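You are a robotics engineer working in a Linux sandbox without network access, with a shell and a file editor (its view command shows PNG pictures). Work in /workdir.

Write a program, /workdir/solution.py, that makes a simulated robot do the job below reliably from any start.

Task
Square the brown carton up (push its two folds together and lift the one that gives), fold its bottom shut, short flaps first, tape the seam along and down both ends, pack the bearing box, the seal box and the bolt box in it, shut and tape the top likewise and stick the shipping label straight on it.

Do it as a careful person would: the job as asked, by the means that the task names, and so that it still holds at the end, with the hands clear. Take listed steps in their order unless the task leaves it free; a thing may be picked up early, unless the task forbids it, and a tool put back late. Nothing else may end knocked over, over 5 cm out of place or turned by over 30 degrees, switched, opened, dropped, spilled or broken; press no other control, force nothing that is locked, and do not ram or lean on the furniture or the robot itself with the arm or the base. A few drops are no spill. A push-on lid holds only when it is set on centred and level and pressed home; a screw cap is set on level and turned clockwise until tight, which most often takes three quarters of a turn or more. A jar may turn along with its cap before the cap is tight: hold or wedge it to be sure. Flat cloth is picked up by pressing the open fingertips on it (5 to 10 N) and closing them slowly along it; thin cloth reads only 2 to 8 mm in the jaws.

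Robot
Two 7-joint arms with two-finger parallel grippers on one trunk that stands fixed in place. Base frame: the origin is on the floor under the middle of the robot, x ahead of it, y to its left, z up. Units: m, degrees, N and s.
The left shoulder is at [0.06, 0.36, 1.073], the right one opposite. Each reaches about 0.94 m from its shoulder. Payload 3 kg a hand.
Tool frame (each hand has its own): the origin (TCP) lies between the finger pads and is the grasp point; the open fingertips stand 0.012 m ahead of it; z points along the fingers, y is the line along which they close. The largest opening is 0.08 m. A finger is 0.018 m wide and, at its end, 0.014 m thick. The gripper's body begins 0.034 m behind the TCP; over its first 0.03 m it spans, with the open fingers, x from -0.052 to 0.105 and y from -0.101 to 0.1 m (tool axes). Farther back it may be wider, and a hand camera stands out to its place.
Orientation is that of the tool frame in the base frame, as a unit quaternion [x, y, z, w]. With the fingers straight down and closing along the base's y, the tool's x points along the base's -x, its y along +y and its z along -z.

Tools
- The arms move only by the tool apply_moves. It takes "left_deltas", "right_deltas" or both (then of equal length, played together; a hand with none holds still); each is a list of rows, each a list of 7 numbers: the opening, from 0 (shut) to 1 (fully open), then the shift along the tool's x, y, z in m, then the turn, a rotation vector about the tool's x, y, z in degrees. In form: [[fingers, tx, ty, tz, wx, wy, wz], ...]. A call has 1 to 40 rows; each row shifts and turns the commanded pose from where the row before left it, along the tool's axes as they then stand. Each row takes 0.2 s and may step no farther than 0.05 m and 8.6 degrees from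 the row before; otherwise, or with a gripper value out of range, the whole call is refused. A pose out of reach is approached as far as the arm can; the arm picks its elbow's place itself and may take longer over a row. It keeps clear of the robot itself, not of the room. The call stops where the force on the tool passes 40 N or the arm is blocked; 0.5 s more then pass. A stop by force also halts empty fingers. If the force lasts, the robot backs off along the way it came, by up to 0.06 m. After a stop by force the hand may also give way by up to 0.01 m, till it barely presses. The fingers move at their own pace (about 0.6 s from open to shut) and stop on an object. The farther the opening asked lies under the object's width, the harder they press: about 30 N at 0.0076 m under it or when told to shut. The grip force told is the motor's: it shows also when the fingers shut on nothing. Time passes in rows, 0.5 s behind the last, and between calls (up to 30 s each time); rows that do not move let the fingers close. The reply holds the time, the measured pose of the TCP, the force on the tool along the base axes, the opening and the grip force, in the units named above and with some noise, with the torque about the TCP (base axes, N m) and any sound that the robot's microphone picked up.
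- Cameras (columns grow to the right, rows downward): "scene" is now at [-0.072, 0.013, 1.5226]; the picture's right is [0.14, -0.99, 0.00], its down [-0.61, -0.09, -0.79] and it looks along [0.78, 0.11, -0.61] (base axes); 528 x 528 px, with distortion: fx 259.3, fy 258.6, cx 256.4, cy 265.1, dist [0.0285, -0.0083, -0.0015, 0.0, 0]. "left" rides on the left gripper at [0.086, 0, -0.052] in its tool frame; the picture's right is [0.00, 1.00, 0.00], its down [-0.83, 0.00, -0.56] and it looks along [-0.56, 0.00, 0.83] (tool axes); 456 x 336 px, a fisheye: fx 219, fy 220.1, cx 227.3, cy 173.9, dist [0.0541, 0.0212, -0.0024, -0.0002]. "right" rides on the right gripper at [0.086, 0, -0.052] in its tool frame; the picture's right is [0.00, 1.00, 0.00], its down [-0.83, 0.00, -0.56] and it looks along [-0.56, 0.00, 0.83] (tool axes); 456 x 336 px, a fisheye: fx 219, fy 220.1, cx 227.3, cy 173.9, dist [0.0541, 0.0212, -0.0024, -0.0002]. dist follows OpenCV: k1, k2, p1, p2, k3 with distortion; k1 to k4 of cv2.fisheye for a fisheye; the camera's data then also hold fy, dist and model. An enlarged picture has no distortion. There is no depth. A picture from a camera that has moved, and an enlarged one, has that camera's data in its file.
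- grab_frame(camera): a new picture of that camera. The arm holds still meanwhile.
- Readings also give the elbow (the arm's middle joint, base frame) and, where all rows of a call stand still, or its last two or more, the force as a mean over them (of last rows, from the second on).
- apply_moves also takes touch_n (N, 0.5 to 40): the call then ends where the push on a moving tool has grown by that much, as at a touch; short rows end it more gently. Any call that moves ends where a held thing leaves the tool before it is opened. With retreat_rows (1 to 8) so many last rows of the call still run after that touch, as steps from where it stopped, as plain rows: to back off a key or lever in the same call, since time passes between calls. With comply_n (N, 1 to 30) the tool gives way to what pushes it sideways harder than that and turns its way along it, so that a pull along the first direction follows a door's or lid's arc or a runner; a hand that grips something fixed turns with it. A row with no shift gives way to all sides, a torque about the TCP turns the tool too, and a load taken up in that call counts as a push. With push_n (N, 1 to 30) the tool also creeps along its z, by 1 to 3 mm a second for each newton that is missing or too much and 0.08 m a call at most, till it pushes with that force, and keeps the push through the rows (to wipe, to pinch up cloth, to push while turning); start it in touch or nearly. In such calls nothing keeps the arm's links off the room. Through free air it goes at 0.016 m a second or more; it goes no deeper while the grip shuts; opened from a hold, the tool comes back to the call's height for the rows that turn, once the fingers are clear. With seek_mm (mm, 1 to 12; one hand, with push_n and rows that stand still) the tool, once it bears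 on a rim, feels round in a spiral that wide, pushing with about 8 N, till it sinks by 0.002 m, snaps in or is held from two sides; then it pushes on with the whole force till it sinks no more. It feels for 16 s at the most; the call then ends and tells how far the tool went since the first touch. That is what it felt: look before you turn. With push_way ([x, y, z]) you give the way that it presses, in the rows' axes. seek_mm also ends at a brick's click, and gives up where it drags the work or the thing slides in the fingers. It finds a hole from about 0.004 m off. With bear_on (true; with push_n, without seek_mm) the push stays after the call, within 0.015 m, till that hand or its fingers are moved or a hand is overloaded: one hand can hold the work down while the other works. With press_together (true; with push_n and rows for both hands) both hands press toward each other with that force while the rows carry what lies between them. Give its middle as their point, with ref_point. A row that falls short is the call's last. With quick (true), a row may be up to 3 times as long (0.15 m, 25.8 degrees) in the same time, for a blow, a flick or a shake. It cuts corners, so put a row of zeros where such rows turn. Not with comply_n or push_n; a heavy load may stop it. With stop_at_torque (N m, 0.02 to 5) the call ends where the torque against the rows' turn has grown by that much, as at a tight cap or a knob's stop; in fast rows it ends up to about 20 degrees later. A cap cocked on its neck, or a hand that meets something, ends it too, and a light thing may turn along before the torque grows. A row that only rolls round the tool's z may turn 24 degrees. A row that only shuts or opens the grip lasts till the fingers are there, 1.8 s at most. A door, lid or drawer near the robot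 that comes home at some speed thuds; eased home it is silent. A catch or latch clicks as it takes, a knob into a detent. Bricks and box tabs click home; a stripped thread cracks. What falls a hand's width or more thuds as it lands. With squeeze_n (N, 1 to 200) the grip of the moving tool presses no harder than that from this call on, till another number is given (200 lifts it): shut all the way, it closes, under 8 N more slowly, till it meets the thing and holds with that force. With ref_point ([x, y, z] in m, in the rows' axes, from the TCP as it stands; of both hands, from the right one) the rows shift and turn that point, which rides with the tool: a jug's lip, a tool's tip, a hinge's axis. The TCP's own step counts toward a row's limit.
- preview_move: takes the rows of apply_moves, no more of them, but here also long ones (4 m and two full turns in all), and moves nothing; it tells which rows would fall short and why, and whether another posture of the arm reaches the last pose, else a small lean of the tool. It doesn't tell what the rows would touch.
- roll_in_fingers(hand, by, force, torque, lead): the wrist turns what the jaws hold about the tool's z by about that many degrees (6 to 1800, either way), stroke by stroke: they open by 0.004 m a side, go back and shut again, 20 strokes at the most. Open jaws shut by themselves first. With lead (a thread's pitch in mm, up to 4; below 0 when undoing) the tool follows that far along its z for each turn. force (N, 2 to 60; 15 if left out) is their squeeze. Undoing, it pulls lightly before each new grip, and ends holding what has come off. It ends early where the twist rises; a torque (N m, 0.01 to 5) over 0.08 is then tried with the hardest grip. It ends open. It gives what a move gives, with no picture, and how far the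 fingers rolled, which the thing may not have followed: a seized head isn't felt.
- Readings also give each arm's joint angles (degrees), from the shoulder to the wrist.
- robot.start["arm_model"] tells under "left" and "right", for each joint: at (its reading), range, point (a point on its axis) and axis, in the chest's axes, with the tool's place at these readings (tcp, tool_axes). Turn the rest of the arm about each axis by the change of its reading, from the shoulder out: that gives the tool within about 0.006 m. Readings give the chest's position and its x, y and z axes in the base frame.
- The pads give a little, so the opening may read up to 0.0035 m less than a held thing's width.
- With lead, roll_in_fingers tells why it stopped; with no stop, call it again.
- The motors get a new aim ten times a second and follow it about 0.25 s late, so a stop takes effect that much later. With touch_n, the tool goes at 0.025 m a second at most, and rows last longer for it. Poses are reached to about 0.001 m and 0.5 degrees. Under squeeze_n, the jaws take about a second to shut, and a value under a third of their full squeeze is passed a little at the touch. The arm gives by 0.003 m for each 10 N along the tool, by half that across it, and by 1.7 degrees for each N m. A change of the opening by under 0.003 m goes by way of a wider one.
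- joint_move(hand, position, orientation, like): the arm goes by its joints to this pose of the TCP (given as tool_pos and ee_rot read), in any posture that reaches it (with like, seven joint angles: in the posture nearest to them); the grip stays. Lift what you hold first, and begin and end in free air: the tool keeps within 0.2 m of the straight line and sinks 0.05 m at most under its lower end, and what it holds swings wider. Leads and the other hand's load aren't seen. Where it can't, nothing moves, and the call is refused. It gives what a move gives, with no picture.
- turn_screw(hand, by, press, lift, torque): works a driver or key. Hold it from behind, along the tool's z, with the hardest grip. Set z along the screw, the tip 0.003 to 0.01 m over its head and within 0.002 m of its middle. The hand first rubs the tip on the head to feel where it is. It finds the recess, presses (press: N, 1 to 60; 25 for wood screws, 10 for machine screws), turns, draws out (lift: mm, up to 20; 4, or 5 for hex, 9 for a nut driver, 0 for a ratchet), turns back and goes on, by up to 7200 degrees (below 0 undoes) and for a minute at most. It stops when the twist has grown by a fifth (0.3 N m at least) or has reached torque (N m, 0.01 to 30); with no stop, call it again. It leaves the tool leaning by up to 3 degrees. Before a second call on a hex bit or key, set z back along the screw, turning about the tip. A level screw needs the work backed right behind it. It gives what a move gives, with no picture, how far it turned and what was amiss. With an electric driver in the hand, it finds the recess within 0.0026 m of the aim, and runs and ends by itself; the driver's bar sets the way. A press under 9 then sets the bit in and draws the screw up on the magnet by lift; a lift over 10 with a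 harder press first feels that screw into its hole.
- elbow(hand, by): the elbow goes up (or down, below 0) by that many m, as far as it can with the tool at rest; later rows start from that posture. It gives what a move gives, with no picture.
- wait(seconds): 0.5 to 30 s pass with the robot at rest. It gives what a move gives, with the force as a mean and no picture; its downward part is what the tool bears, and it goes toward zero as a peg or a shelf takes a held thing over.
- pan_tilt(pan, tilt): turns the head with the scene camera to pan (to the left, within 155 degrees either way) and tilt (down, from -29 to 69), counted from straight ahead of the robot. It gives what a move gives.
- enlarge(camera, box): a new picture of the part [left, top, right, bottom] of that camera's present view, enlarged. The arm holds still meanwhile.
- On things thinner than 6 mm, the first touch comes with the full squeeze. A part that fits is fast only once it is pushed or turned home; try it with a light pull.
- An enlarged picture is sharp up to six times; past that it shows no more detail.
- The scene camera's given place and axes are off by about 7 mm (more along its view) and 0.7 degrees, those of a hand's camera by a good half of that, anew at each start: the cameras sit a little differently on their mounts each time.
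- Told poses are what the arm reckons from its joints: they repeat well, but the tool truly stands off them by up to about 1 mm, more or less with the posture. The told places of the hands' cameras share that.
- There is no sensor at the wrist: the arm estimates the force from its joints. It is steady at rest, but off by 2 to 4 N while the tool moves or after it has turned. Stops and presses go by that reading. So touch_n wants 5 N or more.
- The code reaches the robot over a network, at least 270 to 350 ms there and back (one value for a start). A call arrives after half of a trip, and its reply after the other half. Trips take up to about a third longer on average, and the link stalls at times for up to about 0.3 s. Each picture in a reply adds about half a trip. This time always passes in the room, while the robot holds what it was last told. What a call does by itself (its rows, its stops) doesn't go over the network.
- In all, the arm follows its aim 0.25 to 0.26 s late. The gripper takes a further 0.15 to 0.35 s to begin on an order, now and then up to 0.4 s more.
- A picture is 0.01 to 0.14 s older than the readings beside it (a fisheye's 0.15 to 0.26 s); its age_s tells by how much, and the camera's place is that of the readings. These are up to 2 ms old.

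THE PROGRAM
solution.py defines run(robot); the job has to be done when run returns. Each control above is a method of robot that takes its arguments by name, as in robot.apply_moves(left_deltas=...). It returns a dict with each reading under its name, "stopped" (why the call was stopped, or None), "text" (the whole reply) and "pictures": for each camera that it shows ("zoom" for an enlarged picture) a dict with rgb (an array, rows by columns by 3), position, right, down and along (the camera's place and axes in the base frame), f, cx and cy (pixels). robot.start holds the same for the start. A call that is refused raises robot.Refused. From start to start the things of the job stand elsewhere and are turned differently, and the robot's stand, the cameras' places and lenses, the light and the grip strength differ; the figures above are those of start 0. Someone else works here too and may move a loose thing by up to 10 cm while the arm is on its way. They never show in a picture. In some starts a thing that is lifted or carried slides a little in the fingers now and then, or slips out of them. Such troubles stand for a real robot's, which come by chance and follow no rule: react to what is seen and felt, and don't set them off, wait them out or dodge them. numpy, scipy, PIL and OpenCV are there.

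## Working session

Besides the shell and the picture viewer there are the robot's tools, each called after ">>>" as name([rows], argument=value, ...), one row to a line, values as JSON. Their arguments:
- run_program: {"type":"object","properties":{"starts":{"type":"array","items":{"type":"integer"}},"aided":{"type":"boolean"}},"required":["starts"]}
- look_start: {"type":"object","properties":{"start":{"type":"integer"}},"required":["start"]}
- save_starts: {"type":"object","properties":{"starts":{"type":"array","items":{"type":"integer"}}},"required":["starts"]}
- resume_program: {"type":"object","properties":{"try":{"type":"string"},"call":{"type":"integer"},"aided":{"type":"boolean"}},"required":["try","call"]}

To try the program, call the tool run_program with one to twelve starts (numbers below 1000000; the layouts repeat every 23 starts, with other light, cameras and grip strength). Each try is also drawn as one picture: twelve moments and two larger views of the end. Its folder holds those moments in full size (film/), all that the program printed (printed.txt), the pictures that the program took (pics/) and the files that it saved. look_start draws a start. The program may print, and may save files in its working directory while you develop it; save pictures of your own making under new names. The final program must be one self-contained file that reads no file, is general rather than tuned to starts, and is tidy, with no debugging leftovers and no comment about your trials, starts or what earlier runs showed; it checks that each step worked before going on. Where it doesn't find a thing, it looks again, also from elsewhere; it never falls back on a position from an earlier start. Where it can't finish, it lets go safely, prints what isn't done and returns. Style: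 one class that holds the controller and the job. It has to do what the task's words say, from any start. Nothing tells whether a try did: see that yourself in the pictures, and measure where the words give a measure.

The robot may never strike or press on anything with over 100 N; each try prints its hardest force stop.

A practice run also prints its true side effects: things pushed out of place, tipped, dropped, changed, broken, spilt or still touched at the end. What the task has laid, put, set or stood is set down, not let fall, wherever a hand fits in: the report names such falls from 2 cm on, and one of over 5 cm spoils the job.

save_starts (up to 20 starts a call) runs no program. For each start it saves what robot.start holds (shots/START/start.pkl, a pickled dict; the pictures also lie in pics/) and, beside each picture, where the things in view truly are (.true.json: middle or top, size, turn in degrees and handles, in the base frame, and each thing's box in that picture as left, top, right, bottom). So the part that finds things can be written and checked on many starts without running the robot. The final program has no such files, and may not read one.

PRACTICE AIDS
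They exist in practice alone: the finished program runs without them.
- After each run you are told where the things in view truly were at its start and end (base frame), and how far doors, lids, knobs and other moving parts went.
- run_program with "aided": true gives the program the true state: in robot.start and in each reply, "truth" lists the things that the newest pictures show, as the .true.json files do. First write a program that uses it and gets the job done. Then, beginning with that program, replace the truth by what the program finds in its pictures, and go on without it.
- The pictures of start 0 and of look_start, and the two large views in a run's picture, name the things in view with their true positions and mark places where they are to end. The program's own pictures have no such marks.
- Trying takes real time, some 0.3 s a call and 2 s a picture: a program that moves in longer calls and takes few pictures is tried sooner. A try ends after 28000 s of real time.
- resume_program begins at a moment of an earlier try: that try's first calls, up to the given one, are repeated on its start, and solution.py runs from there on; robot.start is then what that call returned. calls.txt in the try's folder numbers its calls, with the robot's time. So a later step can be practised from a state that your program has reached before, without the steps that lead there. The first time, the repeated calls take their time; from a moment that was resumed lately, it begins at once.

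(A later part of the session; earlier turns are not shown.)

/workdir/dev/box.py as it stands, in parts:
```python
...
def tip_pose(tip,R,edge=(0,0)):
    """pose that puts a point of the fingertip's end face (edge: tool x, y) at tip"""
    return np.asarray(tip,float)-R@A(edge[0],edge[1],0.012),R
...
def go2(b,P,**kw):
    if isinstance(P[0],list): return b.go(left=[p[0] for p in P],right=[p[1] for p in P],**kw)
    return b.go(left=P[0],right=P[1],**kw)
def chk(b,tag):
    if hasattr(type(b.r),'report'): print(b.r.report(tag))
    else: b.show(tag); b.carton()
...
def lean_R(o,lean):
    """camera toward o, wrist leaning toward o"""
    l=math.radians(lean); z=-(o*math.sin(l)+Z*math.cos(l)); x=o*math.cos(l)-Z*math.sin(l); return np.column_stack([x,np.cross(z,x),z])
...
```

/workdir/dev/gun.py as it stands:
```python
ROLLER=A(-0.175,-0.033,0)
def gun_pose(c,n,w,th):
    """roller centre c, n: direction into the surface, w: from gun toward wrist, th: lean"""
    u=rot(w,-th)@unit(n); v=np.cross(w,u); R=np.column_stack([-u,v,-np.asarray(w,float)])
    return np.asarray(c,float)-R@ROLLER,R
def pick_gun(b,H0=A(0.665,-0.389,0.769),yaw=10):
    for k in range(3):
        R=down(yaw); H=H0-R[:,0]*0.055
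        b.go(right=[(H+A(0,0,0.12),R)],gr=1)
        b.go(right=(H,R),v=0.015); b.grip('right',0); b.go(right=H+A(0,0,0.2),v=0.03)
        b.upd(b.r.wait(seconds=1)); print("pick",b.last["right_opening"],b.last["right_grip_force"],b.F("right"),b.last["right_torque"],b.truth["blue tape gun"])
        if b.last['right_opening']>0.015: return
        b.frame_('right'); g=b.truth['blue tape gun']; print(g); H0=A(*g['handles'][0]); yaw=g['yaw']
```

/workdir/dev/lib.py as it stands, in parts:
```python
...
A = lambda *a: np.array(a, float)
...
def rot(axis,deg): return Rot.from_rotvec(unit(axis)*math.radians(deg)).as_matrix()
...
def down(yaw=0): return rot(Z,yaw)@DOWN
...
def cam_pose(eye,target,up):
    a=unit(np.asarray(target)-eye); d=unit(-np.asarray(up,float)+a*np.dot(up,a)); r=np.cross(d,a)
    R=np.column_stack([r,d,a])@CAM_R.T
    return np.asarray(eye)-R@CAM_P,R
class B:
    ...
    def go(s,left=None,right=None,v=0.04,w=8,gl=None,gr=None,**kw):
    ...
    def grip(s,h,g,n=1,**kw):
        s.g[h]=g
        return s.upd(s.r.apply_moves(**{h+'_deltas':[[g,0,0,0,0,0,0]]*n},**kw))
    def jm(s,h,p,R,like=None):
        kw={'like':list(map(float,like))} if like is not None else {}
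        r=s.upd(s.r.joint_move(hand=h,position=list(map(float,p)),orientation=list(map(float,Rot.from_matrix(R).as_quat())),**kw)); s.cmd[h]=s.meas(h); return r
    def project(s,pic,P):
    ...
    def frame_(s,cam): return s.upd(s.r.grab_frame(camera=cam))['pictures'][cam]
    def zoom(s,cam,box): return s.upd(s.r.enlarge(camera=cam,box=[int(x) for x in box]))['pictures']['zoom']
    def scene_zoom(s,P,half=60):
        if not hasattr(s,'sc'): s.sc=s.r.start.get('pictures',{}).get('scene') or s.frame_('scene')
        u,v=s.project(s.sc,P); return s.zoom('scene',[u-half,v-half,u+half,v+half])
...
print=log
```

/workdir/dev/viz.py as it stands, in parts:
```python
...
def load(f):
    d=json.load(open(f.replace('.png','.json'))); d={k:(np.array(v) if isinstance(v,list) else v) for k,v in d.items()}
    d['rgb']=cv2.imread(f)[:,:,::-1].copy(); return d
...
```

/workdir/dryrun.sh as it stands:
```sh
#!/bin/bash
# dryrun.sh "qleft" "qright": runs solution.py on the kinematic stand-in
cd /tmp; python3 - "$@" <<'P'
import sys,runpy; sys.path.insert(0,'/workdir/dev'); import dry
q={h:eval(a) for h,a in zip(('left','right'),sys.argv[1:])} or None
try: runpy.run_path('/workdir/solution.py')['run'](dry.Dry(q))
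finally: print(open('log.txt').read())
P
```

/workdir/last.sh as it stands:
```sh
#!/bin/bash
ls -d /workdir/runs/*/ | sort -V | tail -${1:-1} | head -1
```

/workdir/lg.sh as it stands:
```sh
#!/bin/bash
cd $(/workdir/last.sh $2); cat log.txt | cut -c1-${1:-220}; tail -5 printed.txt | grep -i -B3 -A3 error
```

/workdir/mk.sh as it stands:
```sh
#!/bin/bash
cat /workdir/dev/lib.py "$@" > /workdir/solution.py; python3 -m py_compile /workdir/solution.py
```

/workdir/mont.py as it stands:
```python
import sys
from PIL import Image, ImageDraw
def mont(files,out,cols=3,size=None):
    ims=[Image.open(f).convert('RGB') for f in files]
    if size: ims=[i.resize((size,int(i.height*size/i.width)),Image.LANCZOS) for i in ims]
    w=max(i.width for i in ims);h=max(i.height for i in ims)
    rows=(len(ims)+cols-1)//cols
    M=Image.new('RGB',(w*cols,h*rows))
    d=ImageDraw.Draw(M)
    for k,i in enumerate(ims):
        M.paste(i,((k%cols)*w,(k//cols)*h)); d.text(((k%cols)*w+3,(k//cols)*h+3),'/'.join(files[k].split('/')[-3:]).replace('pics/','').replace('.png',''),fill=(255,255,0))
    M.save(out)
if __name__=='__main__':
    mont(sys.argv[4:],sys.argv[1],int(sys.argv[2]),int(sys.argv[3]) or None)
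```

```bash
cd /workdir; ./lg.sh 260
```

```text
     l q[  0  50  34  76  11  61 -98] el[0.3471 0.3141 1.223 ] r q[-35  37  59  92  86  36  56] el[ 0.2829 -0.4298  1.3011]
left off t 319.4 | l p[0.5988 0.2483 1.0726] e[-1.2 -1.7 -7.4] F[-1.6  5.6  2.4] o0.0798 | r p[ 0.7976 -0.1238  1.186 ] e[ 0.6 -1.2  0. ] F[-7.1  1.  -1.2] o0.022
    walls 89.8 None bot LRFB [89.8, None, 90.1, 90.1] top [0.0, None, 1.2, 0.4] [[0.637, -0.144, 0.866], -25.0, 90]
flat t 331.6 | l p[0.5993 0.2481 1.0725] e[-0.7 -1.9 -7.5] F[-3.   4.6  2.5] o0.0798 | r p[ 0.7222 -0.3803  0.9302] e[-1.9 -1.7  1.2] F[-0.4  1.2 -1.9] o0.022
    walls 89.8 None bot LRFB [89.8, None, 90.1, 90.1] top [0.0, None, 1.2, 0.4] [[0.637, -0.144, 0.866], -25.0, 90]
set t 337.5 | l p[0.5992 0.2481 1.0725] e[-0.8 -1.9 -7.5] F[-2.6  4.2  2.6] o0.0798 | r p[ 0.7219 -0.3796  0.7729] e[-2.2 -1.   1.9] F[-0.4 -1.1  1.3] o0.0478
    walls 89.8 None bot LRFB [89.8, None, 90.1, 90.1] top [0.0, None, 1.2, 0.4] [[0.637, -0.144, 0.866], -25.0, 90]
{'name': 'blue tape gun', 'centre': [0.753, -0.358, 0.769], 'size': [0.307, 0.125, 0.058], 'yaw': 11.0, 'tilt': 0, 'foot_top_z': [0.74, 0.798], 'handles': [[0.664, -0.392, 0.769]]}
beside t 349.2 | l p[0.7162 0.0249 0.8684] e[-0.1 -0.2  0.4] F[-2.9  6.8  6.5] o0.0638 | r p[ 0.6199 -0.1815  0.8671] e[-0.5 -1.  -0.9] F[-1.4  1.   5.3] o0.0638
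    walls 89.8 None bot LRFB [89.8, None, 90.1, 90.1] top [0.0, None, 1.2, 0.4] [[0.637, -0.144, 0.866], -25.0, 90]
clamped t 350.7 | l p[0.7081 0.0072 0.8676] e[ 2.4  4.7 -0.4] F[ 0.2 14.9  5. ] o0.0638 | r p[ 0.6295 -0.1622  0.8679] e[-1.5 -4.3 -0.1] F[-3.1 -5.8  6.6] o0.0638
    walls 89.8 None bot LRFB [89.8, None, 90.1, 90.1] top [0.0, None, 0.8, 0.4] [[0.636, -0.147, 0.866], -25.0, 90]
yawed t 353.4 | l p[0.6599 0.0522 0.8678] e[ 0.6  3.8 -0.2] F[-1.9 13.9  6.8] o0.0638 | r p[ 0.6602 -0.1345  0.8678] e[ 0.9 -6.1 -0.2] F[ 0.5 -9.4  8.4] o0.0641
    walls 89.8 None bot LRFB [89.8, None, 90.1, 90.1] top [0.0, None, 0.2, 0.6] [[0.66, -0.118, 0.866], 0.0, 90]
clamped t 358.9 | l p[0.6627 0.0525 0.8665] e[ 1.   4.1 -0.8] F[-1.6 12.5  2.8] o0.0638 | r p[ 0.6627 -0.1343  0.8667] e[ 1.  -5.9 -0.6] F[ -5.  -11.3   9.1] o0.0641
    walls 89.8 None bot LRFB [89.8, None, 90.1, 90.1] top [0.0, None, 0.1, 0.6] [[0.661, -0.118, 0.867], 0.0, 90]
tipped t 363.3 | l p[0.6593 0.0528 0.926 ] e[ 0.6  4.4 -0.7] F[-1.5 14.9  6.3] o0.0638 | r p[ 0.6587 -0.1338  0.9269] e[ 0.  -5.4  0.2] F[ 2.4 -8.   6.1] o0.0641
    walls 89.8 None bot LRFB [89.8, None, 90.1, 90.0] top [0.0, None, 0.1, 0.6] [[0.659, -0.117, 0.925], 48.0, 90]
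down t 366.5 | l p[0.6593 0.0526 0.8501] e[ 0.6  4.2 -0.2] F[-3.6 13.1  5.1] o0.0638 | r p[ 0.6592 -0.1339  0.8508] e[ 0.5 -5.5  0.5] F[-0.8 -8.   8.5] o0.0641
    walls 89.8 None bot LRFB [89.7, None, 90.1, 90.0] top [0.4, None, 0.1, 0.6] [[0.659, -0.118, 0.849], 28.0, 90]
free t 367.8 | l p[0.6585 0.0682 0.851 ] e[-0.2 -0.2  0.7] F[-1.5  5.8  5.7] o0.0638 | r p[ 0.6584 -0.1499  0.8507] e[-0.3 -1.5  0.4] F[-0.8  1.5  6.8] o0.0638
    walls 89.8 None bot LRFB [89.7, None, 90.0, 90.0] top [0.4, None, 0.1, 0.6] [[0.658, -0.117, 0.849], 90.0, 90]
clamped t 375.0 | l p[0.6624 0.0526 0.8506] e[0.7 4.2 0.7] F[-1.4 11.8  3.7] o0.0638 | r p[ 0.6622 -0.1342  0.8501] e[ 0.5 -5.8  0.2] F[-4.1 -9.9  7.9] o0.0641
    walls 89.8 89.8 bot LRFB [89.7, 89.7, 90.0, 90.0] top [0.4, 0.0, 0.1, 0.6] [[0.659, -0.118, 0.849], 88.0, 90]
tipped t 379.1 | l p[0.6577 0.0525 0.8767] e[-1.   4.1  0. ] F[-2.3 16.2  4.1] o0.0638 | r p[ 0.6581 -0.1341  0.8771] e[-0.6 -5.7  0.4] F[ 1.6 -5.4  6.4] o0.0641
    walls 89.8 89.8 bot LRFB [89.7, 89.7, 90.0, 90.0] top [0.4, 0.0, 0.1, 0.6] [[0.66, -0.118, 0.873], 180.0, 90]
down t 382.0 | l p[0.6582 0.0523 0.7994] e[-0.5  3.9  0. ] F[-3.3 14.8  6.1] o0.0638 | r p[ 0.6588 -0.1341  0.7996] e[ 0.1 -5.7  0.2] F[ 0.8 -3.4  7.1] o0.0641
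    walls 89.8 89.8 bot LRFB [89.7, 89.7, 90.0, 90.0] top [0.4, 0.0, 0.1, 0.6] [[0.661, -0.118, 0.796], 180.0, 90]
free t 383.3 | l p[0.658  0.0677 0.7998] e[-0.7 -0.7  0.4] F[-3.7  5.3  4.7] o0.0638 | r p[ 0.6577 -0.1496  0.7997] e[-1.  -1.2  0.3] F[0.7 1.1 7.8] o0.0638
    walls 89.8 89.8 bot LRFB [89.7, 89.7, 90.0, 90.0] top [0.4, 0.0, 0.1, 0.6] [[0.66, -0.118, 0.792], 180.0, 90]
up t 386.8 | l p[0.6577 0.1027 1.0024] e[-1.6 -0.7  0.4] F[-2.7  6.9  5.4] o0.0638 | r p[ 0.6584 -0.1836  1.0024] e[-0.9 -0.2  0.4] F[-0.3  2.1  5.7] o0.0638
    walls 89.8 89.8 bot LRFB [89.7, 89.7, 90.0, 90.0] top [0.4, 0.0, 0.1, 0.6] [[0.66, -0.118, 0.792], 180.0, 90]
```

```bash
cd /workdir
tail -3 runs/038_start9/calls.txt
cat > dev/e25.py <<'E'
def run(robot):
    b=B(robot); c=A(0.66,-0.041,0.8435); h=Y; t=-X; real=not hasattr(type(robot),'report')
    def sp(f,r=0.055,lean=15,dz=0):
        out=[]
        for o in(h,-h):
            fr=math.radians(f); d=-o*math.sin(fr)+Z*math.cos(fr)
            out.append(tip_pose(c+o*W/2+d*r+Z*dz,lean_R(o,lean),(0.009,0)))
        return out
    P=sp(12,dz=0.08); b.jm('left',*P[0],QL); b.jm('right',*P[1],QR)
    go2(b,sp(12),gl=0.8,gr=0.8); chk(b,'inside')
    go2(b,[sp(f) for f in np.linspace(12,-68,12)],v=0.01); chk(b,'spread')
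    go2(b,sp(-20,dz=0.03),v=0.02); go2(b,sp(-20,dz=0.12)); chk(b,'rest')
    b.go(right=(A(0.55,-0.4,1.1),down(60)))
    floor=0.748
    Rp=lean_R(-h,-28)
    for p,yaw,hh,w,zf in((A(0.65,0.34,0.74),-3,0.024,0.056,floor),(A(0.66,0.24,0.74),4,0.02,0.052,floor+0.024)):
        R=rot(Z,yaw)@Rp; zg=max(0.019,hh-0.002); g=p+Z*zg
        b.go(left=[(A(g[0],g[1],0.98),R)],gl=1); b.go(left=g+Z*0.03); b.go(left=g,v=0.01); b.grip('left',0); chk(b,'held')
        q=A(c[0],c[1]-0.019,zf+zg)
        b.go(left=[A(g[0],g[1],0.99),(A(q[0],q[1],0.99),Rp)]); chk(b,'over')
        if real: b.frame_('left')
        for z in(0.89,0.85,0.81):
            b.go(left=A(q[0],q[1],max(z,q[2]+0.01)),v=0.015); chk(b,f'z {z}')
        b.go(left=q,v=0.004); chk(b,'set')
        if real: b.scene_zoom(c,60)
        b.grip('left',(w+0.012)/0.08); b.go(left=A(q[0],q[1],0.99),v=0.02); chk(b,'out')
    if real: b.frame_('left'); print(b.truth['bearing box'],b.truth['seal box'])
QL=QR=None
E
./mk.sh dev/box.py dev/gun.py dev/e25.py; time python3 dev/plan.py
```

```text
156 383.3 s apply_moves
157 383.7 s enlarge
158 386.8 s apply_moves
left 1 sc 28 m 28 j 7 e 0 ey 40 iy 15 ez 119 q4 86 jump 6 @over [43,27,-19,96,27,54,-79] -> [57,35,-34,90,54,56,91]
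left 1 sc 21 m 21 j 7 e 0 ey 40 iy 20 ez 120 q4 88 jump 6 @over [21,26,7,97,13,51,-71] -> [37,31,-7,92,37,49,98]
left 1 sc 21 m 33 j 7 e 0 ey 39 iy 10 ez 116 q4 85 jump 6 @out [63,33,-44,95,42,60,-86] -> [73,46,-58,89,71,68,86]
right 1 sc 49 m 49 j 2 e 0 ey 51 iy 45 ez 125 q4 104 jump 9 @spread [-38,45,70,104,-34,56,-48] -> [-109,32,114,125,-30,72,-41]
right 1 sc 48 m 48 j 4 e 0 ey 47 iy 19 ez 130 q4 103 jump 13 @held [62,29,-48,103,42,59,-94] -> [61,-23,-59,126,-21,68,-48]
right 1 sc 48 m 48 j 4 e 0 ey 39 iy 32 ez 130 q4 105 jump 6 @held [-17,26,42,105,-4,49,-66] -> [-41,-13,34,126,8,65,-71]
real	0m1.338s
user	0m1.336s
sys	0m0.097s
```

```bash
cd /workdir; sed -i 's/Rp=lean_R(-h,-28)/Rp=lean_R(h,-28)/; s/c\[1\]-0.019/c[1]+0.019/' dev/e25.py; ./mk.sh dev/box.py dev/gun.py dev/e25.py; python3 dev/plan.py; sed -i 's/^QL=QR=None/QL=[21,26,7,97,13,51,-71]; QR=[10,22,10,105,4,49,-70]/' dev/e25.py; ./mk.sh dev/box.py dev/gun.py dev/e25.py; ./dryrun.sh
```

```text
left 1 sc 22 m 32 j 2 e 0 ey 29 iy 13 ez 113 q4 57 jump 12 @set [43,27,-19,96,27,54,-79] -> [53,51,-26,57,-3,91,-57]
left 1 sc 21 m 25 j 2 e 0 ey 29 iy 10 ez 110 q4 57 jump 12 @set [63,33,-44,95,42,60,-86] -> [64,58,-50,57,16,92,-65]
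left 1 sc 21 m 34 j 2 e 0 ey 32 iy 16 ez 113 q4 56 jump 12 @set [21,26,7,97,13,51,-71] -> [38,49,1,56,-22,93,-49]
right 1 sc 49 m 49 j 2 e 0 ey 51 iy 45 ez 125 q4 104 jump 9 @spread [-38,45,70,104,-34,56,-48] -> [-109,32,114,125,-30,72,-41]
right 1 sc 48 m 48 j 4 e 0 ey 47 iy 19 ez 130 q4 103 jump 13 @held [62,29,-48,103,42,59,-94] -> [61,-23,-59,126,-21,68,-48]
right 1 sc 48 m 48 j 4 e 0 ey 39 iy 32 ez 130 q4 105 jump 6 @held [-17,26,42,105,-4,49,-66] -> [-41,-13,34,126,8,65,-71]
inside         marg L67(j2) R49(j4) q4 97/105 q6 42/41 ely 0.27 gap 3 err 0 | [21,32,7,99,14,42,-73] [8,28,14,108,12,41,-78]
spread         marg L67(j2) R62(j4) q4 99/108 q6 38/37 ely 0.28 gap 28 err 0 | [16,31,7,106,16,38,-80] [3,28,13,112,14,37,-86]
rest           marg L69(j2) R62(j4) q4 98/105 q6 40/39 ely 0.29 gap 88 err 0 | [19,21,7,98,14,55,-72] [5,17,14,105,13,55,-79]
held           marg L58(j4) R48(j4) q4 98/110 q6 37/55 ely 0.32 gap 121 err 0 | [18,40,-11,112,-36,37,-54] [-7,-11,2,126,0,64,-65]
over           marg L50(j4) R48(j4) q4 56/126 q6 40/64 ely 0.32 gap 176 err 0 | [38,49,0,56,-22,93,-49] [-7,-11,2,126,0,64,-65]
z 0.89         marg L45(j2) R48(j4) q4 58/126 q6 83/64 ely 0.18 gap 171 err 0 | [38,54,1,62,-22,83,-45] [-7,-11,2,126,0,64,-65]
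z 0.85         marg L42(j2) R48(j4) q4 62/126 q6 80/64 ely 0.17 gap 180 err 0 | [38,57,0,62,-22,80,-44] [-7,-11,2,126,0,64,-65]
z 0.81         marg L38(j2) R48(j4) q4 61/126 q6 77/64 ely 0.17 gap 194 err 0 | [38,61,0,61,-23,77,-43] [-7,-11,2,126,0,64,-65]
set            marg L34(j2) R48(j4) q4 59/126 q6 75/64 ely 0.17 gap 207 err 0 | [38,65,0,59,-23,75,-42] [-7,-11,2,126,0,64,-65]
out            marg L34(j2) R48(j4) q4 56/126 q6 75/64 ely 0.18 gap 171 err 0 | [38,49,0,56,-22,93,-49] [-7,-11,2,126,0,64,-65]
held           marg L54(j2) R48(j4) q4 68/126 q6 49/64 ely 0.29 gap 210 err 0 | [23,45,-7,101,-29,49,-46] [-7,-11,2,126,0,64,-65]
over           marg L50(j4) R48(j4) q4 56/126 q6 52/64 ely 0.29 gap 176 err 0 | [38,49,1,56,-22,93,-49] [-7,-11,2,126,0,64,-65]
z 0.89         marg L45(j2) R48(j4) q4 58/126 q6 83/64 ely 0.18 gap 171 err 0 | [38,54,1,62,-23,83,-45] [-7,-11,2,126,0,64,-65]
z 0.85         marg L42(j2) R48(j4) q4 62/126 q6 80/64 ely 0.17 gap 180 err 0 | [38,57,1,62,-23,80,-44] [-7,-11,2,126,0,64,-65]
z 0.81         marg L38(j2) R48(j4) q4 61/126 q6 77/64 ely 0.17 gap 194 err 0 | [38,61,1,61,-23,77,-43] [-7,-11,2,126,0,64,-65]
set            marg L36(j2) R48(j4) q4 60/126 q6 76/64 ely 0.17 gap 207 err 0 | [38,63,1,60,-23,76,-43] [-7,-11,2,126,0,64,-65]
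out            marg L36(j2) R48(j4) q4 56/126 q6 76/64 ely 0.18 gap 171 err 0 | [38,49,1,56,-22,93,-49] [-7,-11,2,126,0,64,-65]
```

>>> resume_program(try="038_start9", call=158, aided=true)

```text
start 9: the program ran to its end; ended at 457 s after 35 calls; force stops 0; side effects: none; picture: runs/039_start9/film.png
truly, at the start (base frame, m): bearing box middle [0.65, 0.34, 0.752], turned -93.0 degrees; brown carton inside top [0.685, 0.06, 0.818], turned -90.0 degrees; seal box middle [0.66, 0.24, 0.75], turned -86.0 degrees; bolt box middle [0.91, 0.175, 0.757], turned -93.0 degrees; shipping label middle [0.815, 0.335, 0.815], turned -90.0 degrees; brown carton back bottom flap middle [0.641, -0.09, 0.751], turned to 0.0 degrees (shut 90.0, open 0.0); brown carton right bottom flap middle [0.645, -0.12, 0.744], turned to -0.0 degrees (shut 90.0, open 0.0); brown carton front bottom flap middle [0.641, 0.06, 0.742], turned to 0.0 degrees (shut 90.0, open 0.0); brown carton left bottom flap middle [0.645, 0.09, 0.748], turned to 0.0 degrees (shut 90.0, open 0.0); brown carton back wall middle [0.73, -0.09, 0.751], turned to 178.0 degrees (shut 90.0, open 0.0); brown carton left wall middle [0.73, 0.09, 0.748], turned to 2.0 degrees (shut 90.0, open 0.0); brown carton back top flap middle [0.819, -0.09, 0.751], turned to 0.0 degrees (shut 90.0, open 0.0); brown carton front top flap middle [0.819, 0.06, 0.742], turned to 0.0 degrees (shut 90.0, open 0.0); brown carton left top flap middle [0.815, 0.09, 0.748], turned to 0.0 degrees (shut 90.0, open 0.0); blue tape gun middle [0.754, -0.356, 0.769], turned 10.0 degrees
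truly, at the end (base frame, m): brown carton middle [0.659, -0.118, 0.792], turned 180.0 degrees; bearing box middle [0.662, -0.026, 0.757], turned -90.0 degrees; brown carton inside top [0.659, -0.042, 0.748], turned 180.0 degrees; seal box middle [0.659, -0.022, 0.779], turned -90.0 degrees; bolt box middle [0.91, 0.175, 0.757], turned -93.0 degrees; shipping label middle [0.815, 0.335, 0.815], turned -90.0 degrees; brown carton back top flap middle [0.659, 0.056, 0.876], turned to -31.7 degrees (shut 90.0, open 0.0); brown carton left top flap middle [0.766, -0.041, 0.877], turned to 0.4 degrees (shut 90.0, open 0.0); brown carton right top flap middle [0.553, -0.041, 0.877], turned to 0.7 degrees (shut 90.0, open 0.0); brown carton front top flap middle [0.659, -0.138, 0.876], turned to -31.2 degrees (shut 90.0, open 0.0); brown carton back wall middle [0.659, 0.035, 0.792], turned to 90.2 degrees (shut 90.0, open 0.0); brown carton left wall middle [0.766, -0.041, 0.792], turned to 89.8 degrees (shut 90.0, open 0.0); brown carton right wall middle [0.552, -0.041, 0.792], turned to 89.8 degrees (shut 90.0, open 0.0); brown carton back bottom flap middle [0.659, -0.003, 0.742], turned to 89.9 degrees (shut 90.0, open 0.0); brown carton left bottom flap middle [0.728, -0.042, 0.745], turned to 89.7 degrees (shut 90.0, open 0.0); brown carton front bottom flap middle [0.659, -0.08, 0.742], turned to 90.0 degrees (shut 90.0, open 0.0)
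truly, parts that move: brown carton back bottom flap turns from 90 (shut) to 0 (open) degrees: 0 at the start, 0 to 90.1 on the way, 89.9 at the end; brown carton right bottom flap turns from 90 (shut) to 0 (open) degrees: -0 at the start, -0 to 89.7 on the way, 89.7 at the end; brown carton front bottom flap turns from 90 (shut) to 0 (open) degrees: 0 at the start, 0 to 90.1 on the way, 90 at the end; brown carton left bottom flap turns from 90 (shut) to 0 (open) degrees: 0 at the start, 0 to 89.8 on the way, 89.7 at the end; brown carton back wall turns from 90 (shut) to 0 (open) degrees: 178 at the start, 90.2 to 178 on the way, 90.2 at the end; brown carton left wall turns from 90 (shut) to 0 (open) degrees: 2 at the start, 2 to 89.8 on the way, 89.8 at the end; brown carton back top flap turns from 90 (shut) to 0 (open) degrees: 0 at the start, -66.1 to 0.6 on the way, -31.7 at the end; brown carton front top flap turns from 90 (shut) to 0 (open) degrees: 0 at the start, -65.4 to 2.2 on the way, -31.2 at the end
```

```bash
cd /workdir; ./lg.sh 260; ls runs/039*/pics
```

```text
inside t 394.2 | l p[0.6598 0.0159 0.9111] e[-0.2 -1.1 -0.1] F[-4.6  6.6  4.9] o0.0638 | r p[ 0.6605 -0.0989  0.9117] e[0.5 0.1 0.5] F[0.  0.  6.8] o0.0638
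    walls 89.8 None bot LRFB [89.7, None, 90.0, 90.0] top [0.4, None, 0.1, 0.6] [[0.66, -0.118, 0.792], 180.0, 90]
spread t 397.5 | l p[0.6603 0.0786 0.8806] e[ 0.3 -0.8  2.6] F[-4.2  4.7 10.6] o0.0638 | r p[ 0.6603 -0.1613  0.8811] e[0.3 0.1 3.1] F[-4.   3.4 12.8] o0.0641
    walls 89.8 None bot LRFB [89.7, None, 90.0, 90.0] top [0.4, None, -65.4, -66.1] [[0.659, -0.118, 0.792], 180.0, 90]
rest t 400.8 | l p[0.6589 0.047  1.0297] e[-1.1 -0.2  0.6] F[-3.8  6.4  3.3] o0.0638 | r p[ 0.6603 -0.1287  1.0293] e[0.3 0.5 0.2] F[ 1.3 -1.8  6.2] o0.0638
    walls 89.8 None bot LRFB [89.7, None, 90.0, 90.0] top [0.4, None, -31.2, -31.7] [[0.659, -0.118, 0.792], 180.0, 90]
held t 411.1 | l p[0.6513 0.3388 0.7615] e[ 1.3 -1.2 -0.5] F[-2.8  6.3  3.1] o0.056 | r p[ 0.5508 -0.4001  1.1005] e[ 0.8 -0.1  0.5] F[ 0.8 -0.8  2.1] o0.0638
    walls 89.8 None bot LRFB [89.7, None, 90.0, 90.0] top [0.4, None, -31.2, -31.7] [[0.659, -0.118, 0.792], 180.0, 90]
over t 415.2 | l p[ 0.6598 -0.0228  0.9906] e[-0.2 -0.8  0.6] F[-4.6  8.2  0.3] o0.056 | r p[ 0.5507 -0.3999  1.1007] e[0.7 0.1 0.7] F[1.5 1.9 4.1] o0.0638
    walls 89.8 None bot LRFB [89.7, None, 90.0, 90.0] top [0.4, None, -31.2, -31.7] [[0.659, -0.118, 0.792], 180.0, 90]
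z 0.89 t 418.7 | l p[ 0.6602 -0.0236  0.8912] e[ 0.2 -1.6  1.2] F[-4.7  6.9  1.9] o0.056 | r p[ 0.5509 -0.3998  1.1005] e[0.9 0.2 0.5] F[0.2 0.5 3.5] o0.0638
    walls 89.8 89.8 bot LRFB [89.7, 89.7, 90.0, 90.0] top [0.4, 0.0, -31.2, -31.7] [[0.659, -0.118, 0.792], 180.0, 90]
z 0.85 t 420.3 | l p[ 0.6601 -0.0235  0.8516] e[ 0.1 -1.5  1.6] F[-4.4  7.2  2.2] o0.056 | r p[ 0.5507 -0.3998  1.1005] e[0.7 0.2 0.5] F[-0.1  1.8  2.7] o0.0638
    walls 89.8 89.8 bot LRFB [89.7, 89.7, 90.0, 90.0] top [0.4, 0.0, -31.2, -31.7] [[0.659, -0.118, 0.792], 180.0, 90]
z 0.81 t 421.7 | l p[ 0.6598 -0.0235  0.811 ] e[-0.2 -1.5  1. ] F[-3.3  6.4  2.7] o0.056 | r p[ 0.5508 -0.3998  1.1005] e[0.8 0.2 0.5] F[ 1.3 -0.8  3.1] o0.0638
    walls 89.8 89.8 bot LRFB [89.7, 89.7, 90.0, 90.0] top [0.4, 0.0, -31.2, -31.7] [[0.659, -0.118, 0.792], 180.0, 90]
   TEXT ['the left forearm leant on something, up to 18 N']
     l q[ 36  65   3  59 -25  75 -41] el[0.3159 0.1659 1.1341] r q[ -8 -11   3 126   0  64 -65] el[ 0.082  -0.359   1.3988]
set t 424.6 | l p[ 0.6617 -0.026   0.7771] e[ 1.7 -4.   7.1] F[-4.4  7.2  0. ] o0.056 | r p[ 0.5506 -0.3995  1.1008] e[0.6 0.5 0.8] F[ 2.6 -1.2  1.7] o0.0638
    walls 89.8 89.8 bot LRFB [89.7, 89.7, 90.0, 90.0] top [0.4, 0.6, -31.2, -31.7] [[0.659, -0.119, 0.792], 180.0, 90]
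   TEXT ['the left forearm leant on something, up to 17 N']
     l q[ 37  48   4  56 -24  93 -48] el[0.2901 0.181  1.2211] r q[ -8 -11   3 126   0  64 -65] el[ 0.082  -0.359   1.3988]
out t 430.4 | l p[ 0.6595 -0.0237  0.9914] e[-0.5 -1.7  1.4] F[-5.1  4.6  1.8] o0.0679 | r p[ 0.5511 -0.3996  1.1006] e[1.1 0.4 0.6] F[0.5 1.1 3.8] o0.0638
    walls 89.8 89.8 bot LRFB [89.7, 89.7, 90.0, 89.9] top [0.4, 0.9, -31.2, -31.7] [[0.659, -0.118, 0.793], 180.0, 90]
held t 439.6 | l p[0.6607 0.2378 0.7605] e[ 0.7 -2.2  1.5] F[-4.2  5.5  3.5] o0.0505 | r p[ 0.5509 -0.3996  1.1006] e[0.9 0.4 0.6] F[-0.5  0.9  3.3] o0.0638
    walls 89.8 89.8 bot LRFB [89.7, 89.7, 90.0, 89.9] top [0.4, 0.9, -31.2, -31.7] [[0.659, -0.118, 0.793], 180.0, 90]
over t 443.3 | l p[ 0.6594 -0.0242  0.9919] e[-0.6 -2.2  1.9] F[-4.2  6.3  2.1] o0.0505 | r p[ 0.5509 -0.4001  1.1005] e[ 0.9 -0.1  0.5] F[0.5 0.6 2.9] o0.0638
    walls 89.8 89.8 bot LRFB [89.7, 89.7, 90.0, 89.9] top [0.4, 0.9, -31.2, -31.7] [[0.659, -0.118, 0.793], 180.0, 90]
z 0.89 t 446.1 | l p[ 0.6601 -0.0233  0.8919] e[ 0.1 -1.3  1.9] F[-4.7  5.9  4.6] o0.0505 | r p[ 0.551  -0.3996  1.1005] e[1.  0.4 0.5] F[0.9 0.7 3.2] o0.0638
    walls 89.8 89.8 bot LRFB [89.7, 89.7, 90.0, 89.9] top [0.4, 0.9, -31.2, -31.7] [[0.659, -0.118, 0.793], 180.0, 90]
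z 0.85 t 447.6 | l p[ 0.6601 -0.0241  0.8526] e[ 0.1 -2.1  2.6] F[-3.4  5.9  3. ] o0.0505 | r p[ 0.551  -0.3996  1.1005] e[1.  0.4 0.5] F[0.8 3.2 4.2] o0.0638
    walls 89.8 89.8 bot LRFB [89.7, 89.7, 90.0, 89.9] top [0.4, 0.9, -31.2, -31.7] [[0.659, -0.118, 0.793], 180.0, 90]
z 0.81 t 449.1 | l p[ 0.6601 -0.0245  0.8129] e[ 0.1 -2.5  2.9] F[-4.4  7.6  2.4] o0.0505 | r p[ 0.5509 -0.3996  1.1006] e[0.9 0.4 0.6] F[-0.2  0.1  4.1] o0.0638
    walls 89.8 89.8 bot LRFB [89.7, 89.7, 90.0, 89.9] top [0.4, 0.9, -31.2, -31.7] [[0.659, -0.118, 0.793], 180.0, 90]
set t 450.9 | l p[ 0.6595 -0.0238  0.7927] e[-0.5 -1.8  1.7] F[-3.3  5.9  3.3] o0.0505 | r p[ 0.551  -0.3996  1.1005] e[1.  0.4 0.5] F[-0.3  0.2  4.7] o0.0638
    walls 89.8 89.8 bot LRFB [89.7, 89.7, 90.0, 89.9] top [0.4, 0.9, -31.2, -31.7] [[0.659, -0.118, 0.793], 180.0, 90]
out t 455.9 | l p[ 0.6595 -0.0241  0.9908] e[-0.5 -2.1  0.8] F[-4.4  4.   1.7] o0.0647 | r p[ 0.5511 -0.3996  1.1004] e[1.1 0.4 0.4] F[1.3 1.  4.7] o0.0638
    walls 89.8 89.8 bot LRFB [89.7, 89.7, 90.0, 89.9] top [0.4, 0.7, -31.2, -31.7] [[0.659, -0.118, 0.792], 180.0, 90]
{'name': 'bearing box', 'centre': [0.662, -0.026, 0.757], 'size': [0.056, 0.056, 0.024], 'yaw': -90.0, 'tilt': 4, 'foot_top_z': [0.743, 0.771]} {'name': 'seal box', 'centre': [0.659, -0.022, 0.779], 'size': [0.052, 0.052, 0.02], 'yaw': -90.0, 'tilt': 4, 'foot_
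227_left.json
227_left.png
232_scene.json
232_scene.png
233_zoom.json
233_zoom.png
241_left.json
241_left.png
247_zoom.json
247_zoom.png
250_left.json
250_left.png
```

```bash
cd /workdir; d=runs/039_start9/pics; python3 mont.py /tmp/m.png 3 456 $d/227_left.png $d/233_zoom.png $d/247_zoom.png $d/241_left.png $d/250_left.png $d/232_scene.png
```

```text
(no output)
```

View /tmp/m.png

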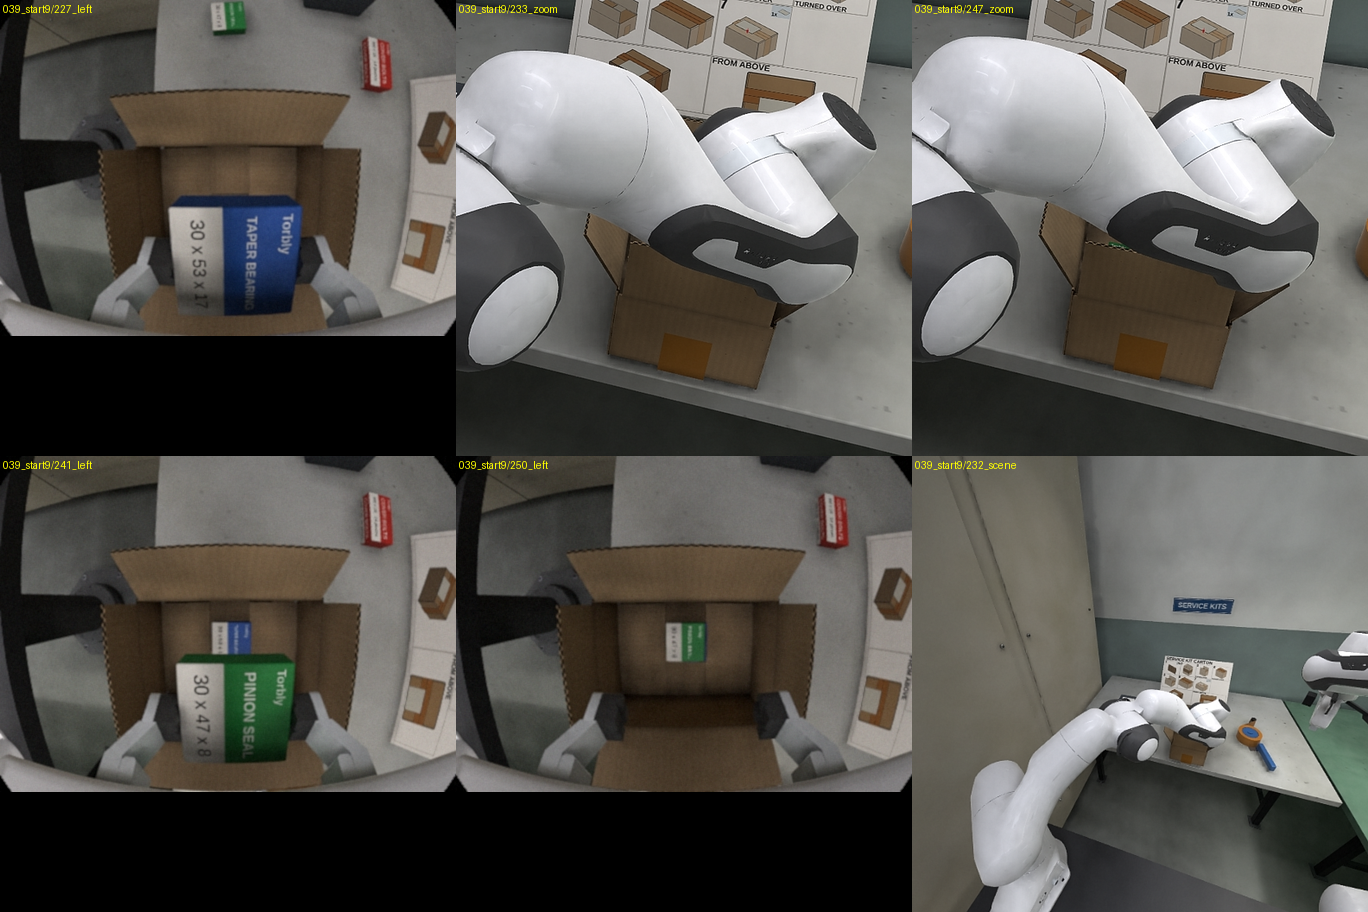

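```bash
cd /workdir
tail -2 runs/039_start9/calls.txt
cat > dev/e26.py <<'E'
def run(robot):
    b=B(robot); real=not hasattr(type(robot),'report')
    Lc=A(0.815,0.335,0.815)
    b.go(left=[(A(0.6,0.25,1.05),down(-60)),cam_pose(A(0.66,0.3,1.0),Lc,X)]); chk(b,'look')
    if real: b.frame_('left'); b.zoom('left',[138,90,318,250])
    b.go(left=[(A(0.6,0.33,1.0),down(-90)),(A(0.62,0.33,1.0),lean_R(X,0))]); chk(b,'look')
    b.go(left=[cam_pose(A(0.60,0.335,0.93),Lc,Z)]); chk(b,'look')
    if real:
        b.frame_('left'); b.zoom('left',[138,90,318,250]); print(b.truth['shipping label'],b.truth['label feeder'])
        b.go(left=(A(0.45,0.45,1.15),lean_R(X,0)))
        b.scene_zoom(Lc,30); b.scene_zoom(A(1.1,0.0,0.84),45)
E
./mk.sh dev/box.py dev/gun.py dev/e26.py; ./dryrun.sh "[37,48,4,56,-24,93,-48]" "[-8,-11,3,126,0,64,-65]"
```

```text
192 455.9 s apply_moves
193 456.2 s grab_frame
look           marg L4(j5) R48(j4) q4 71/126 q6 30/64 ely 0.34 gap 219 err 17 | [11,21,-4,129,-160,44,-22] [-8,-11,3,126,0,64,-65]
look           marg L4(j5) R48(j4) q4 121/126 q6 20/64 ely 0.35 gap 524 err 0 | [1,7,2,121,0,52,-177] [-8,-11,3,126,0,64,-65]
look           marg L8(j6) R48(j4) q4 127/126 q6 -25/64 ely 0.36 gap 321 err 163 | [72,62,-50,131,28,-25,-136] [-8,-11,3,126,0,64,-65]
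```

```bash
cd /workdir; cat > dev/e26.py <<'E'
def run(robot):
    b=B(robot); real=not hasattr(type(robot),'report')
    Lc=A(0.815,0.335,0.815)
    b.go(left=[(A(0.6,0.25,1.05),down(-60)),cam_pose(A(0.66,0.33,1.02),Lc,-X)]); chk(b,'look')
    if real: b.frame_('left'); b.zoom('left',[138,90,318,250])
    b.go(left=[(A(0.66,0.33,0.86),down(0))]); chk(b,'look')
    if real:
        p=b.frame_('left'); u,v=b.project(p,Lc-Z*0.02); b.zoom('left',[u-90,max(0,v-80),u+90,v+80]); print(b.truth['shipping label'],b.truth['label feeder'])
    b.go(left=[(A(0.66,0.33,1.0),down(0)),(A(0.45,0.42,0.95),down(0))]); chk(b,'away')
    if real: b.scene_zoom(Lc,25); b.scene_zoom(A(1.1,0.0,0.84),45)
E
./mk.sh dev/box.py dev/gun.py dev/e26.py; ./dryrun.sh "[37,48,4,56,-24,93,-48]" "[-8,-11,3,126,0,64,-65]"
```

```text
look           marg L54(j4) R48(j4) q4 71/126 q6 54/64 ely 0.34 gap 219 err 0 | [11,29,-10,94,4,55,0] [-8,-11,3,126,0,64,-65]
look           marg L58(j4) R48(j4) q4 101/126 q6 38/64 ely 0.33 gap 540 err 0 | [11,26,-8,116,6,38,-1] [-8,-11,3,126,0,64,-65]
away           marg L19(j4) R48(j4) q4 112/126 q6 40/64 ely 0.38 gap 533 err 0 | [6,-16,-16,155,-6,40,-4] [-8,-11,3,126,0,64,-65]
```

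>>> resume_program(try="039_start9", call=193, aided=true)

```text
start 9: the program crashed; ended at 465 s after 6 calls; force stops 0; side effects: none; picture: runs/040_start9/film.png
truly, at the start (base frame, m): bearing box middle [0.65, 0.34, 0.752], turned -93.0 degrees; brown carton inside top [0.685, 0.06, 0.818], turned -90.0 degrees; seal box middle [0.66, 0.24, 0.75], turned -86.0 degrees; bolt box middle [0.91, 0.175, 0.757], turned -93.0 degrees; shipping label middle [0.815, 0.335, 0.815], turned -90.0 degrees; brown carton back bottom flap middle [0.641, -0.09, 0.751], turned to 0.0 degrees (shut 90.0, open 0.0); brown carton right bottom flap middle [0.645, -0.12, 0.744], turned to -0.0 degrees (shut 90.0, open 0.0); brown carton front bottom flap middle [0.641, 0.06, 0.742], turned to 0.0 degrees (shut 90.0, open 0.0); brown carton left bottom flap middle [0.645, 0.09, 0.748], turned to 0.0 degrees (shut 90.0, open 0.0); brown carton back wall middle [0.73, -0.09, 0.751], turned to 178.0 degrees (shut 90.0, open 0.0); brown carton left wall middle [0.73, 0.09, 0.748], turned to 2.0 degrees (shut 90.0, open 0.0); brown carton back top flap middle [0.819, -0.09, 0.751], turned to 0.0 degrees (shut 90.0, open 0.0); brown carton front top flap middle [0.819, 0.06, 0.742], turned to 0.0 degrees (shut 90.0, open 0.0); brown carton left top flap middle [0.815, 0.09, 0.748], turned to 0.0 degrees (shut 90.0, open 0.0); blue tape gun middle [0.754, -0.356, 0.769], turned 10.0 degrees
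truly, at the end (base frame, m): brown carton middle [0.659, -0.118, 0.792], turned 180.0 degrees; brown carton inside top [0.659, -0.042, 0.748], turned 180.0 degrees; bolt box middle [0.91, 0.175, 0.757], turned -93.0 degrees; shipping label middle [0.815, 0.335, 0.815], turned -90.0 degrees; label feeder middle [0.841, 0.335, 0.777], turned -90.0 degrees; brown carton back top flap middle [0.659, 0.056, 0.876], turned to -31.7 degrees (shut 90.0, open 0.0); brown carton back wall middle [0.659, 0.035, 0.792], turned to 90.2 degrees (shut 90.0, open 0.0); brown carton back bottom flap middle [0.659, -0.003, 0.742], turned to 89.9 degrees (shut 90.0, open 0.0); brown carton front top flap middle [0.659, -0.138, 0.876], turned to -31.2 degrees (shut 90.0, open 0.0); brown carton right top flap middle [0.553, -0.041, 0.877], turned to 0.7 degrees (shut 90.0, open 0.0); brown carton left top flap middle [0.766, -0.041, 0.877], turned to 0.4 degrees (shut 90.0, open 0.0); brown carton right wall middle [0.552, -0.041, 0.792], turned to 89.8 degrees (shut 90.0, open 0.0); brown carton left wall middle [0.766, -0.041, 0.792], turned to 89.8 degrees (shut 90.0, open 0.0); brown carton left bottom flap middle [0.728, -0.042, 0.745], turned to 89.7 degrees (shut 90.0, open 0.0); blue tape gun middle [0.753, -0.358, 0.769], turned 11.0 degrees
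truly, parts that move: brown carton back bottom flap turns from 90 (shut) to 0 (open) degrees: 0 at the start, 0 to 90 on the way, 89.9 at the end; brown carton right bottom flap turns from 90 (shut) to 0 (open) degrees: -0 at the start, -0 to -0 on the way, -0 at the end; brown carton front bottom flap turns from 90 (shut) to 0 (open) degrees: 0 at the start, 0 to 90 on the way, 90 at the end; brown carton left bottom flap turns from 90 (shut) to 0 (open) degrees: 0 at the start, 0 to 89.7 on the way, 89.7 at the end; brown carton back wall turns from 90 (shut) to 0 (open) degrees: 178 at the start, 90.2 to 178 on the way, 90.2 at the end; brown carton left wall turns from 90 (shut) to 0 (open) degrees: 2 at the start, 2 to 89.8 on the way, 89.8 at the end; brown carton back top flap turns from 90 (shut) to 0 (open) degrees: 0 at the start, -66.1 to 0.6 on the way, -31.7 at the end; brown carton front top flap turns from 90 (shut) to 0 (open) degrees: 0 at the start, -65.4 to 0.1 on the way, -31.2 at the end
Traceback (most recent call last):
  File "solution.py", line 164, in run
    p=b.frame_('left'); u,v=b.project(p,Lc-Z*0.02); b.zoom('left',[u-90,max(0,v-80),u+90,v+80]); print(b.truth['shipping label'],b.truth['label feeder'])
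                                                    ~~~~~~^^^^^^^^^^^^^^^^^^^^^^^^^^^^^^^^^^^^^
  File "solution.py", line 86, in zoom
    def zoom(s,cam,box): return s.upd(s.r.enlarge(camera=cam,box=[int(x) for x in box]))['pictures']['zoom']
                                      ~~~~~~~~~~~^^^^^^^^^^^^^^^^^^^^^^^^^^^^^^^^^^^^^^
Refused: 369 is not a number from 0 to 336
```

```bash
cd /workdir; ./lg.sh 400 | grep -v walls; d=$(./last.sh)/pics; ls $d; python3 mont.py /tmp/m.png 2 680 $d/*zoom.png
```

```text
look t 460.7 | l p[0.7474 0.3314 0.9713] e[-1.1  0.2 -1.1] F[ 0.   0.2 -0.2] o0.0647 | r p[ 0.5513 -0.3996  1.1005] e[0.2 0.1 0.1] F[-0.8  1.4  3.7] o0.0638
look t 463.4 | l p[0.6586 0.3289 0.8594] e[-1.4 -1.1 -0.6] F[-0.8  1.1  1. ] o0.0647 | r p[ 0.5511 -0.3997  1.1004] e[0. 0. 0.] F[0.5 0.9 2. ] o0.0638
252_left.json
252_left.png
254_left.json
254_left.png
255_zoom.json
255_zoom.png
257_left.json
257_left.png
```

View /tmp/m.png

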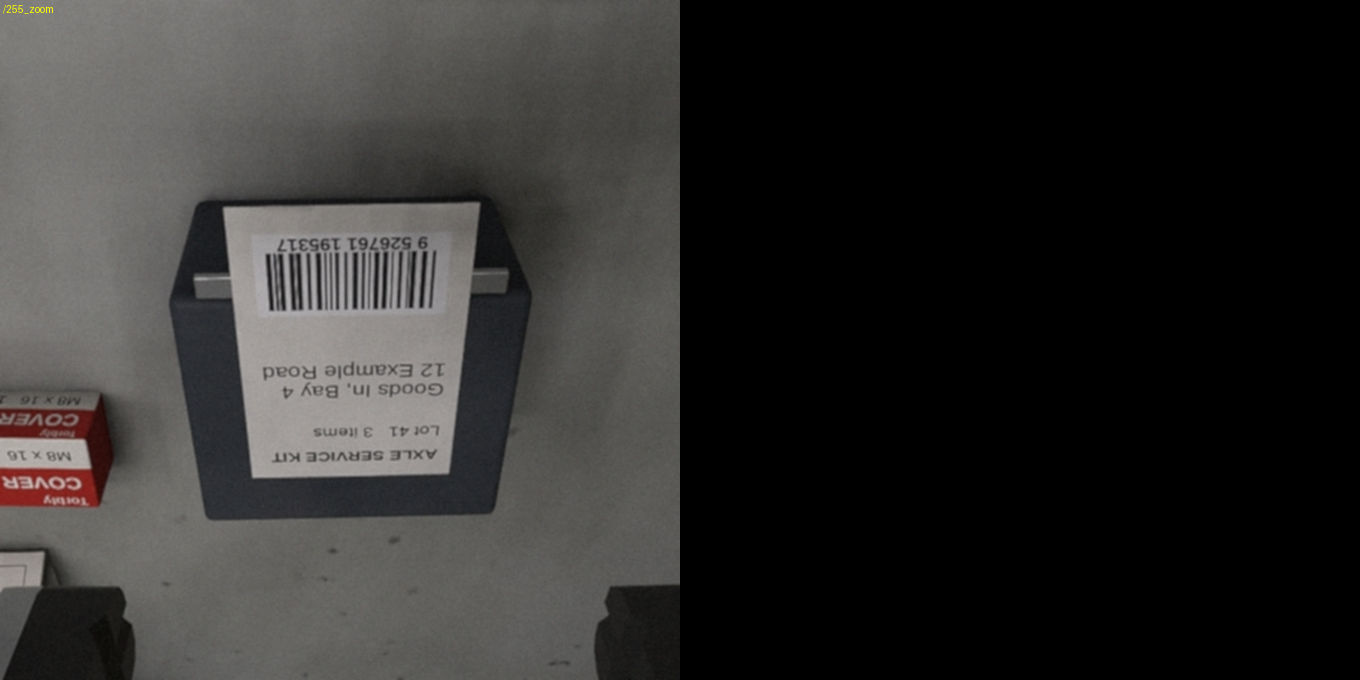

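```bash
cd /workdir; d=$(./last.sh)/pics; python3 - <<'E'
import cv2,glob,json
a=cv2.imread('/workdir/runs/040_start9/pics/257_left.png'); a=cv2.resize(a[120:336,100:360],None,fx=3,fy=3,interpolation=cv2.INTER_CUBIC); cv2.imwrite('/tmp/a.png',a)
print([t for t in json.load(open(glob.glob('/workdir/shots/9/pics/*scene.true.json')[0]))] if 0 else '')
E
ls pics | head; ls runs/00[2-4]*/pics | head -60; cat shots/9/pics/*scene.true.json 2>/dev/null | python3 -c "
import json,sys
d=json.load(sys.stdin); d=d['things'] if isinstance(d,dict) else d
for t in d:
    if 'label' in t['name'] or t['name']=='brown carton' or 'box' in t['name']: print(t)"
```

```text
runs/002_start0/pics:
000_left.json
000_left.png
000_right.json
000_right.png
000_scene.json
000_scene.png
001_zoom.json
001_zoom.png
002_zoom.json
002_zoom.png
003_zoom.json
003_zoom.png
004_zoom.json
004_zoom.png
005_zoom.json
005_zoom.png
006_zoom.json
006_zoom.png
008_zoom.json
008_zoom.png
010_zoom.json
010_zoom.png
011_zoom.json
011_zoom.png

runs/004_start8/pics:
000_left.json
000_left.png
000_right.json
000_right.png
000_scene.json
000_scene.png
006_zoom.json
006_zoom.png
011_zoom.json
011_zoom.png
018_zoom.json
018_zoom.png
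024_zoom.json
024_zoom.png
027_zoom.json
027_zoom.png
{'name': 'bearing box', 'centre': [0.65, 0.34, 0.752], 'size': [0.056, 0.056, 0.024], 'yaw': -93.0, 'tilt': 0, 'foot_top_z': [0.74, 0.764], 'box': [228, 310, 244, 324]}
{'name': 'seal box', 'centre': [0.66, 0.24, 0.75], 'size': [0.052, 0.052, 0.02], 'yaw': -86.0, 'tilt': 0, 'foot_top_z': [0.74, 0.76], 'box': [251, 314, 264, 327]}
{'name': 'bolt box', 'centre': [0.91, 0.175, 0.757], 'size': [0.085, 0.045, 0.034], 'yaw': -93.0, 'tilt': 0, 'foot_top_z': [0.74, 0.774], 'box': [272, 283, 289, 296]}
{'name': 'shipping label', 'centre': [0.815, 0.335, 0.815], 'size': [0.076, 0.114, 0.0], 'yaw': -90.0, 'tilt': 0, 'foot_top_z': [0.814, 0.816], 'box': [237, 279, 257, 295]}
```

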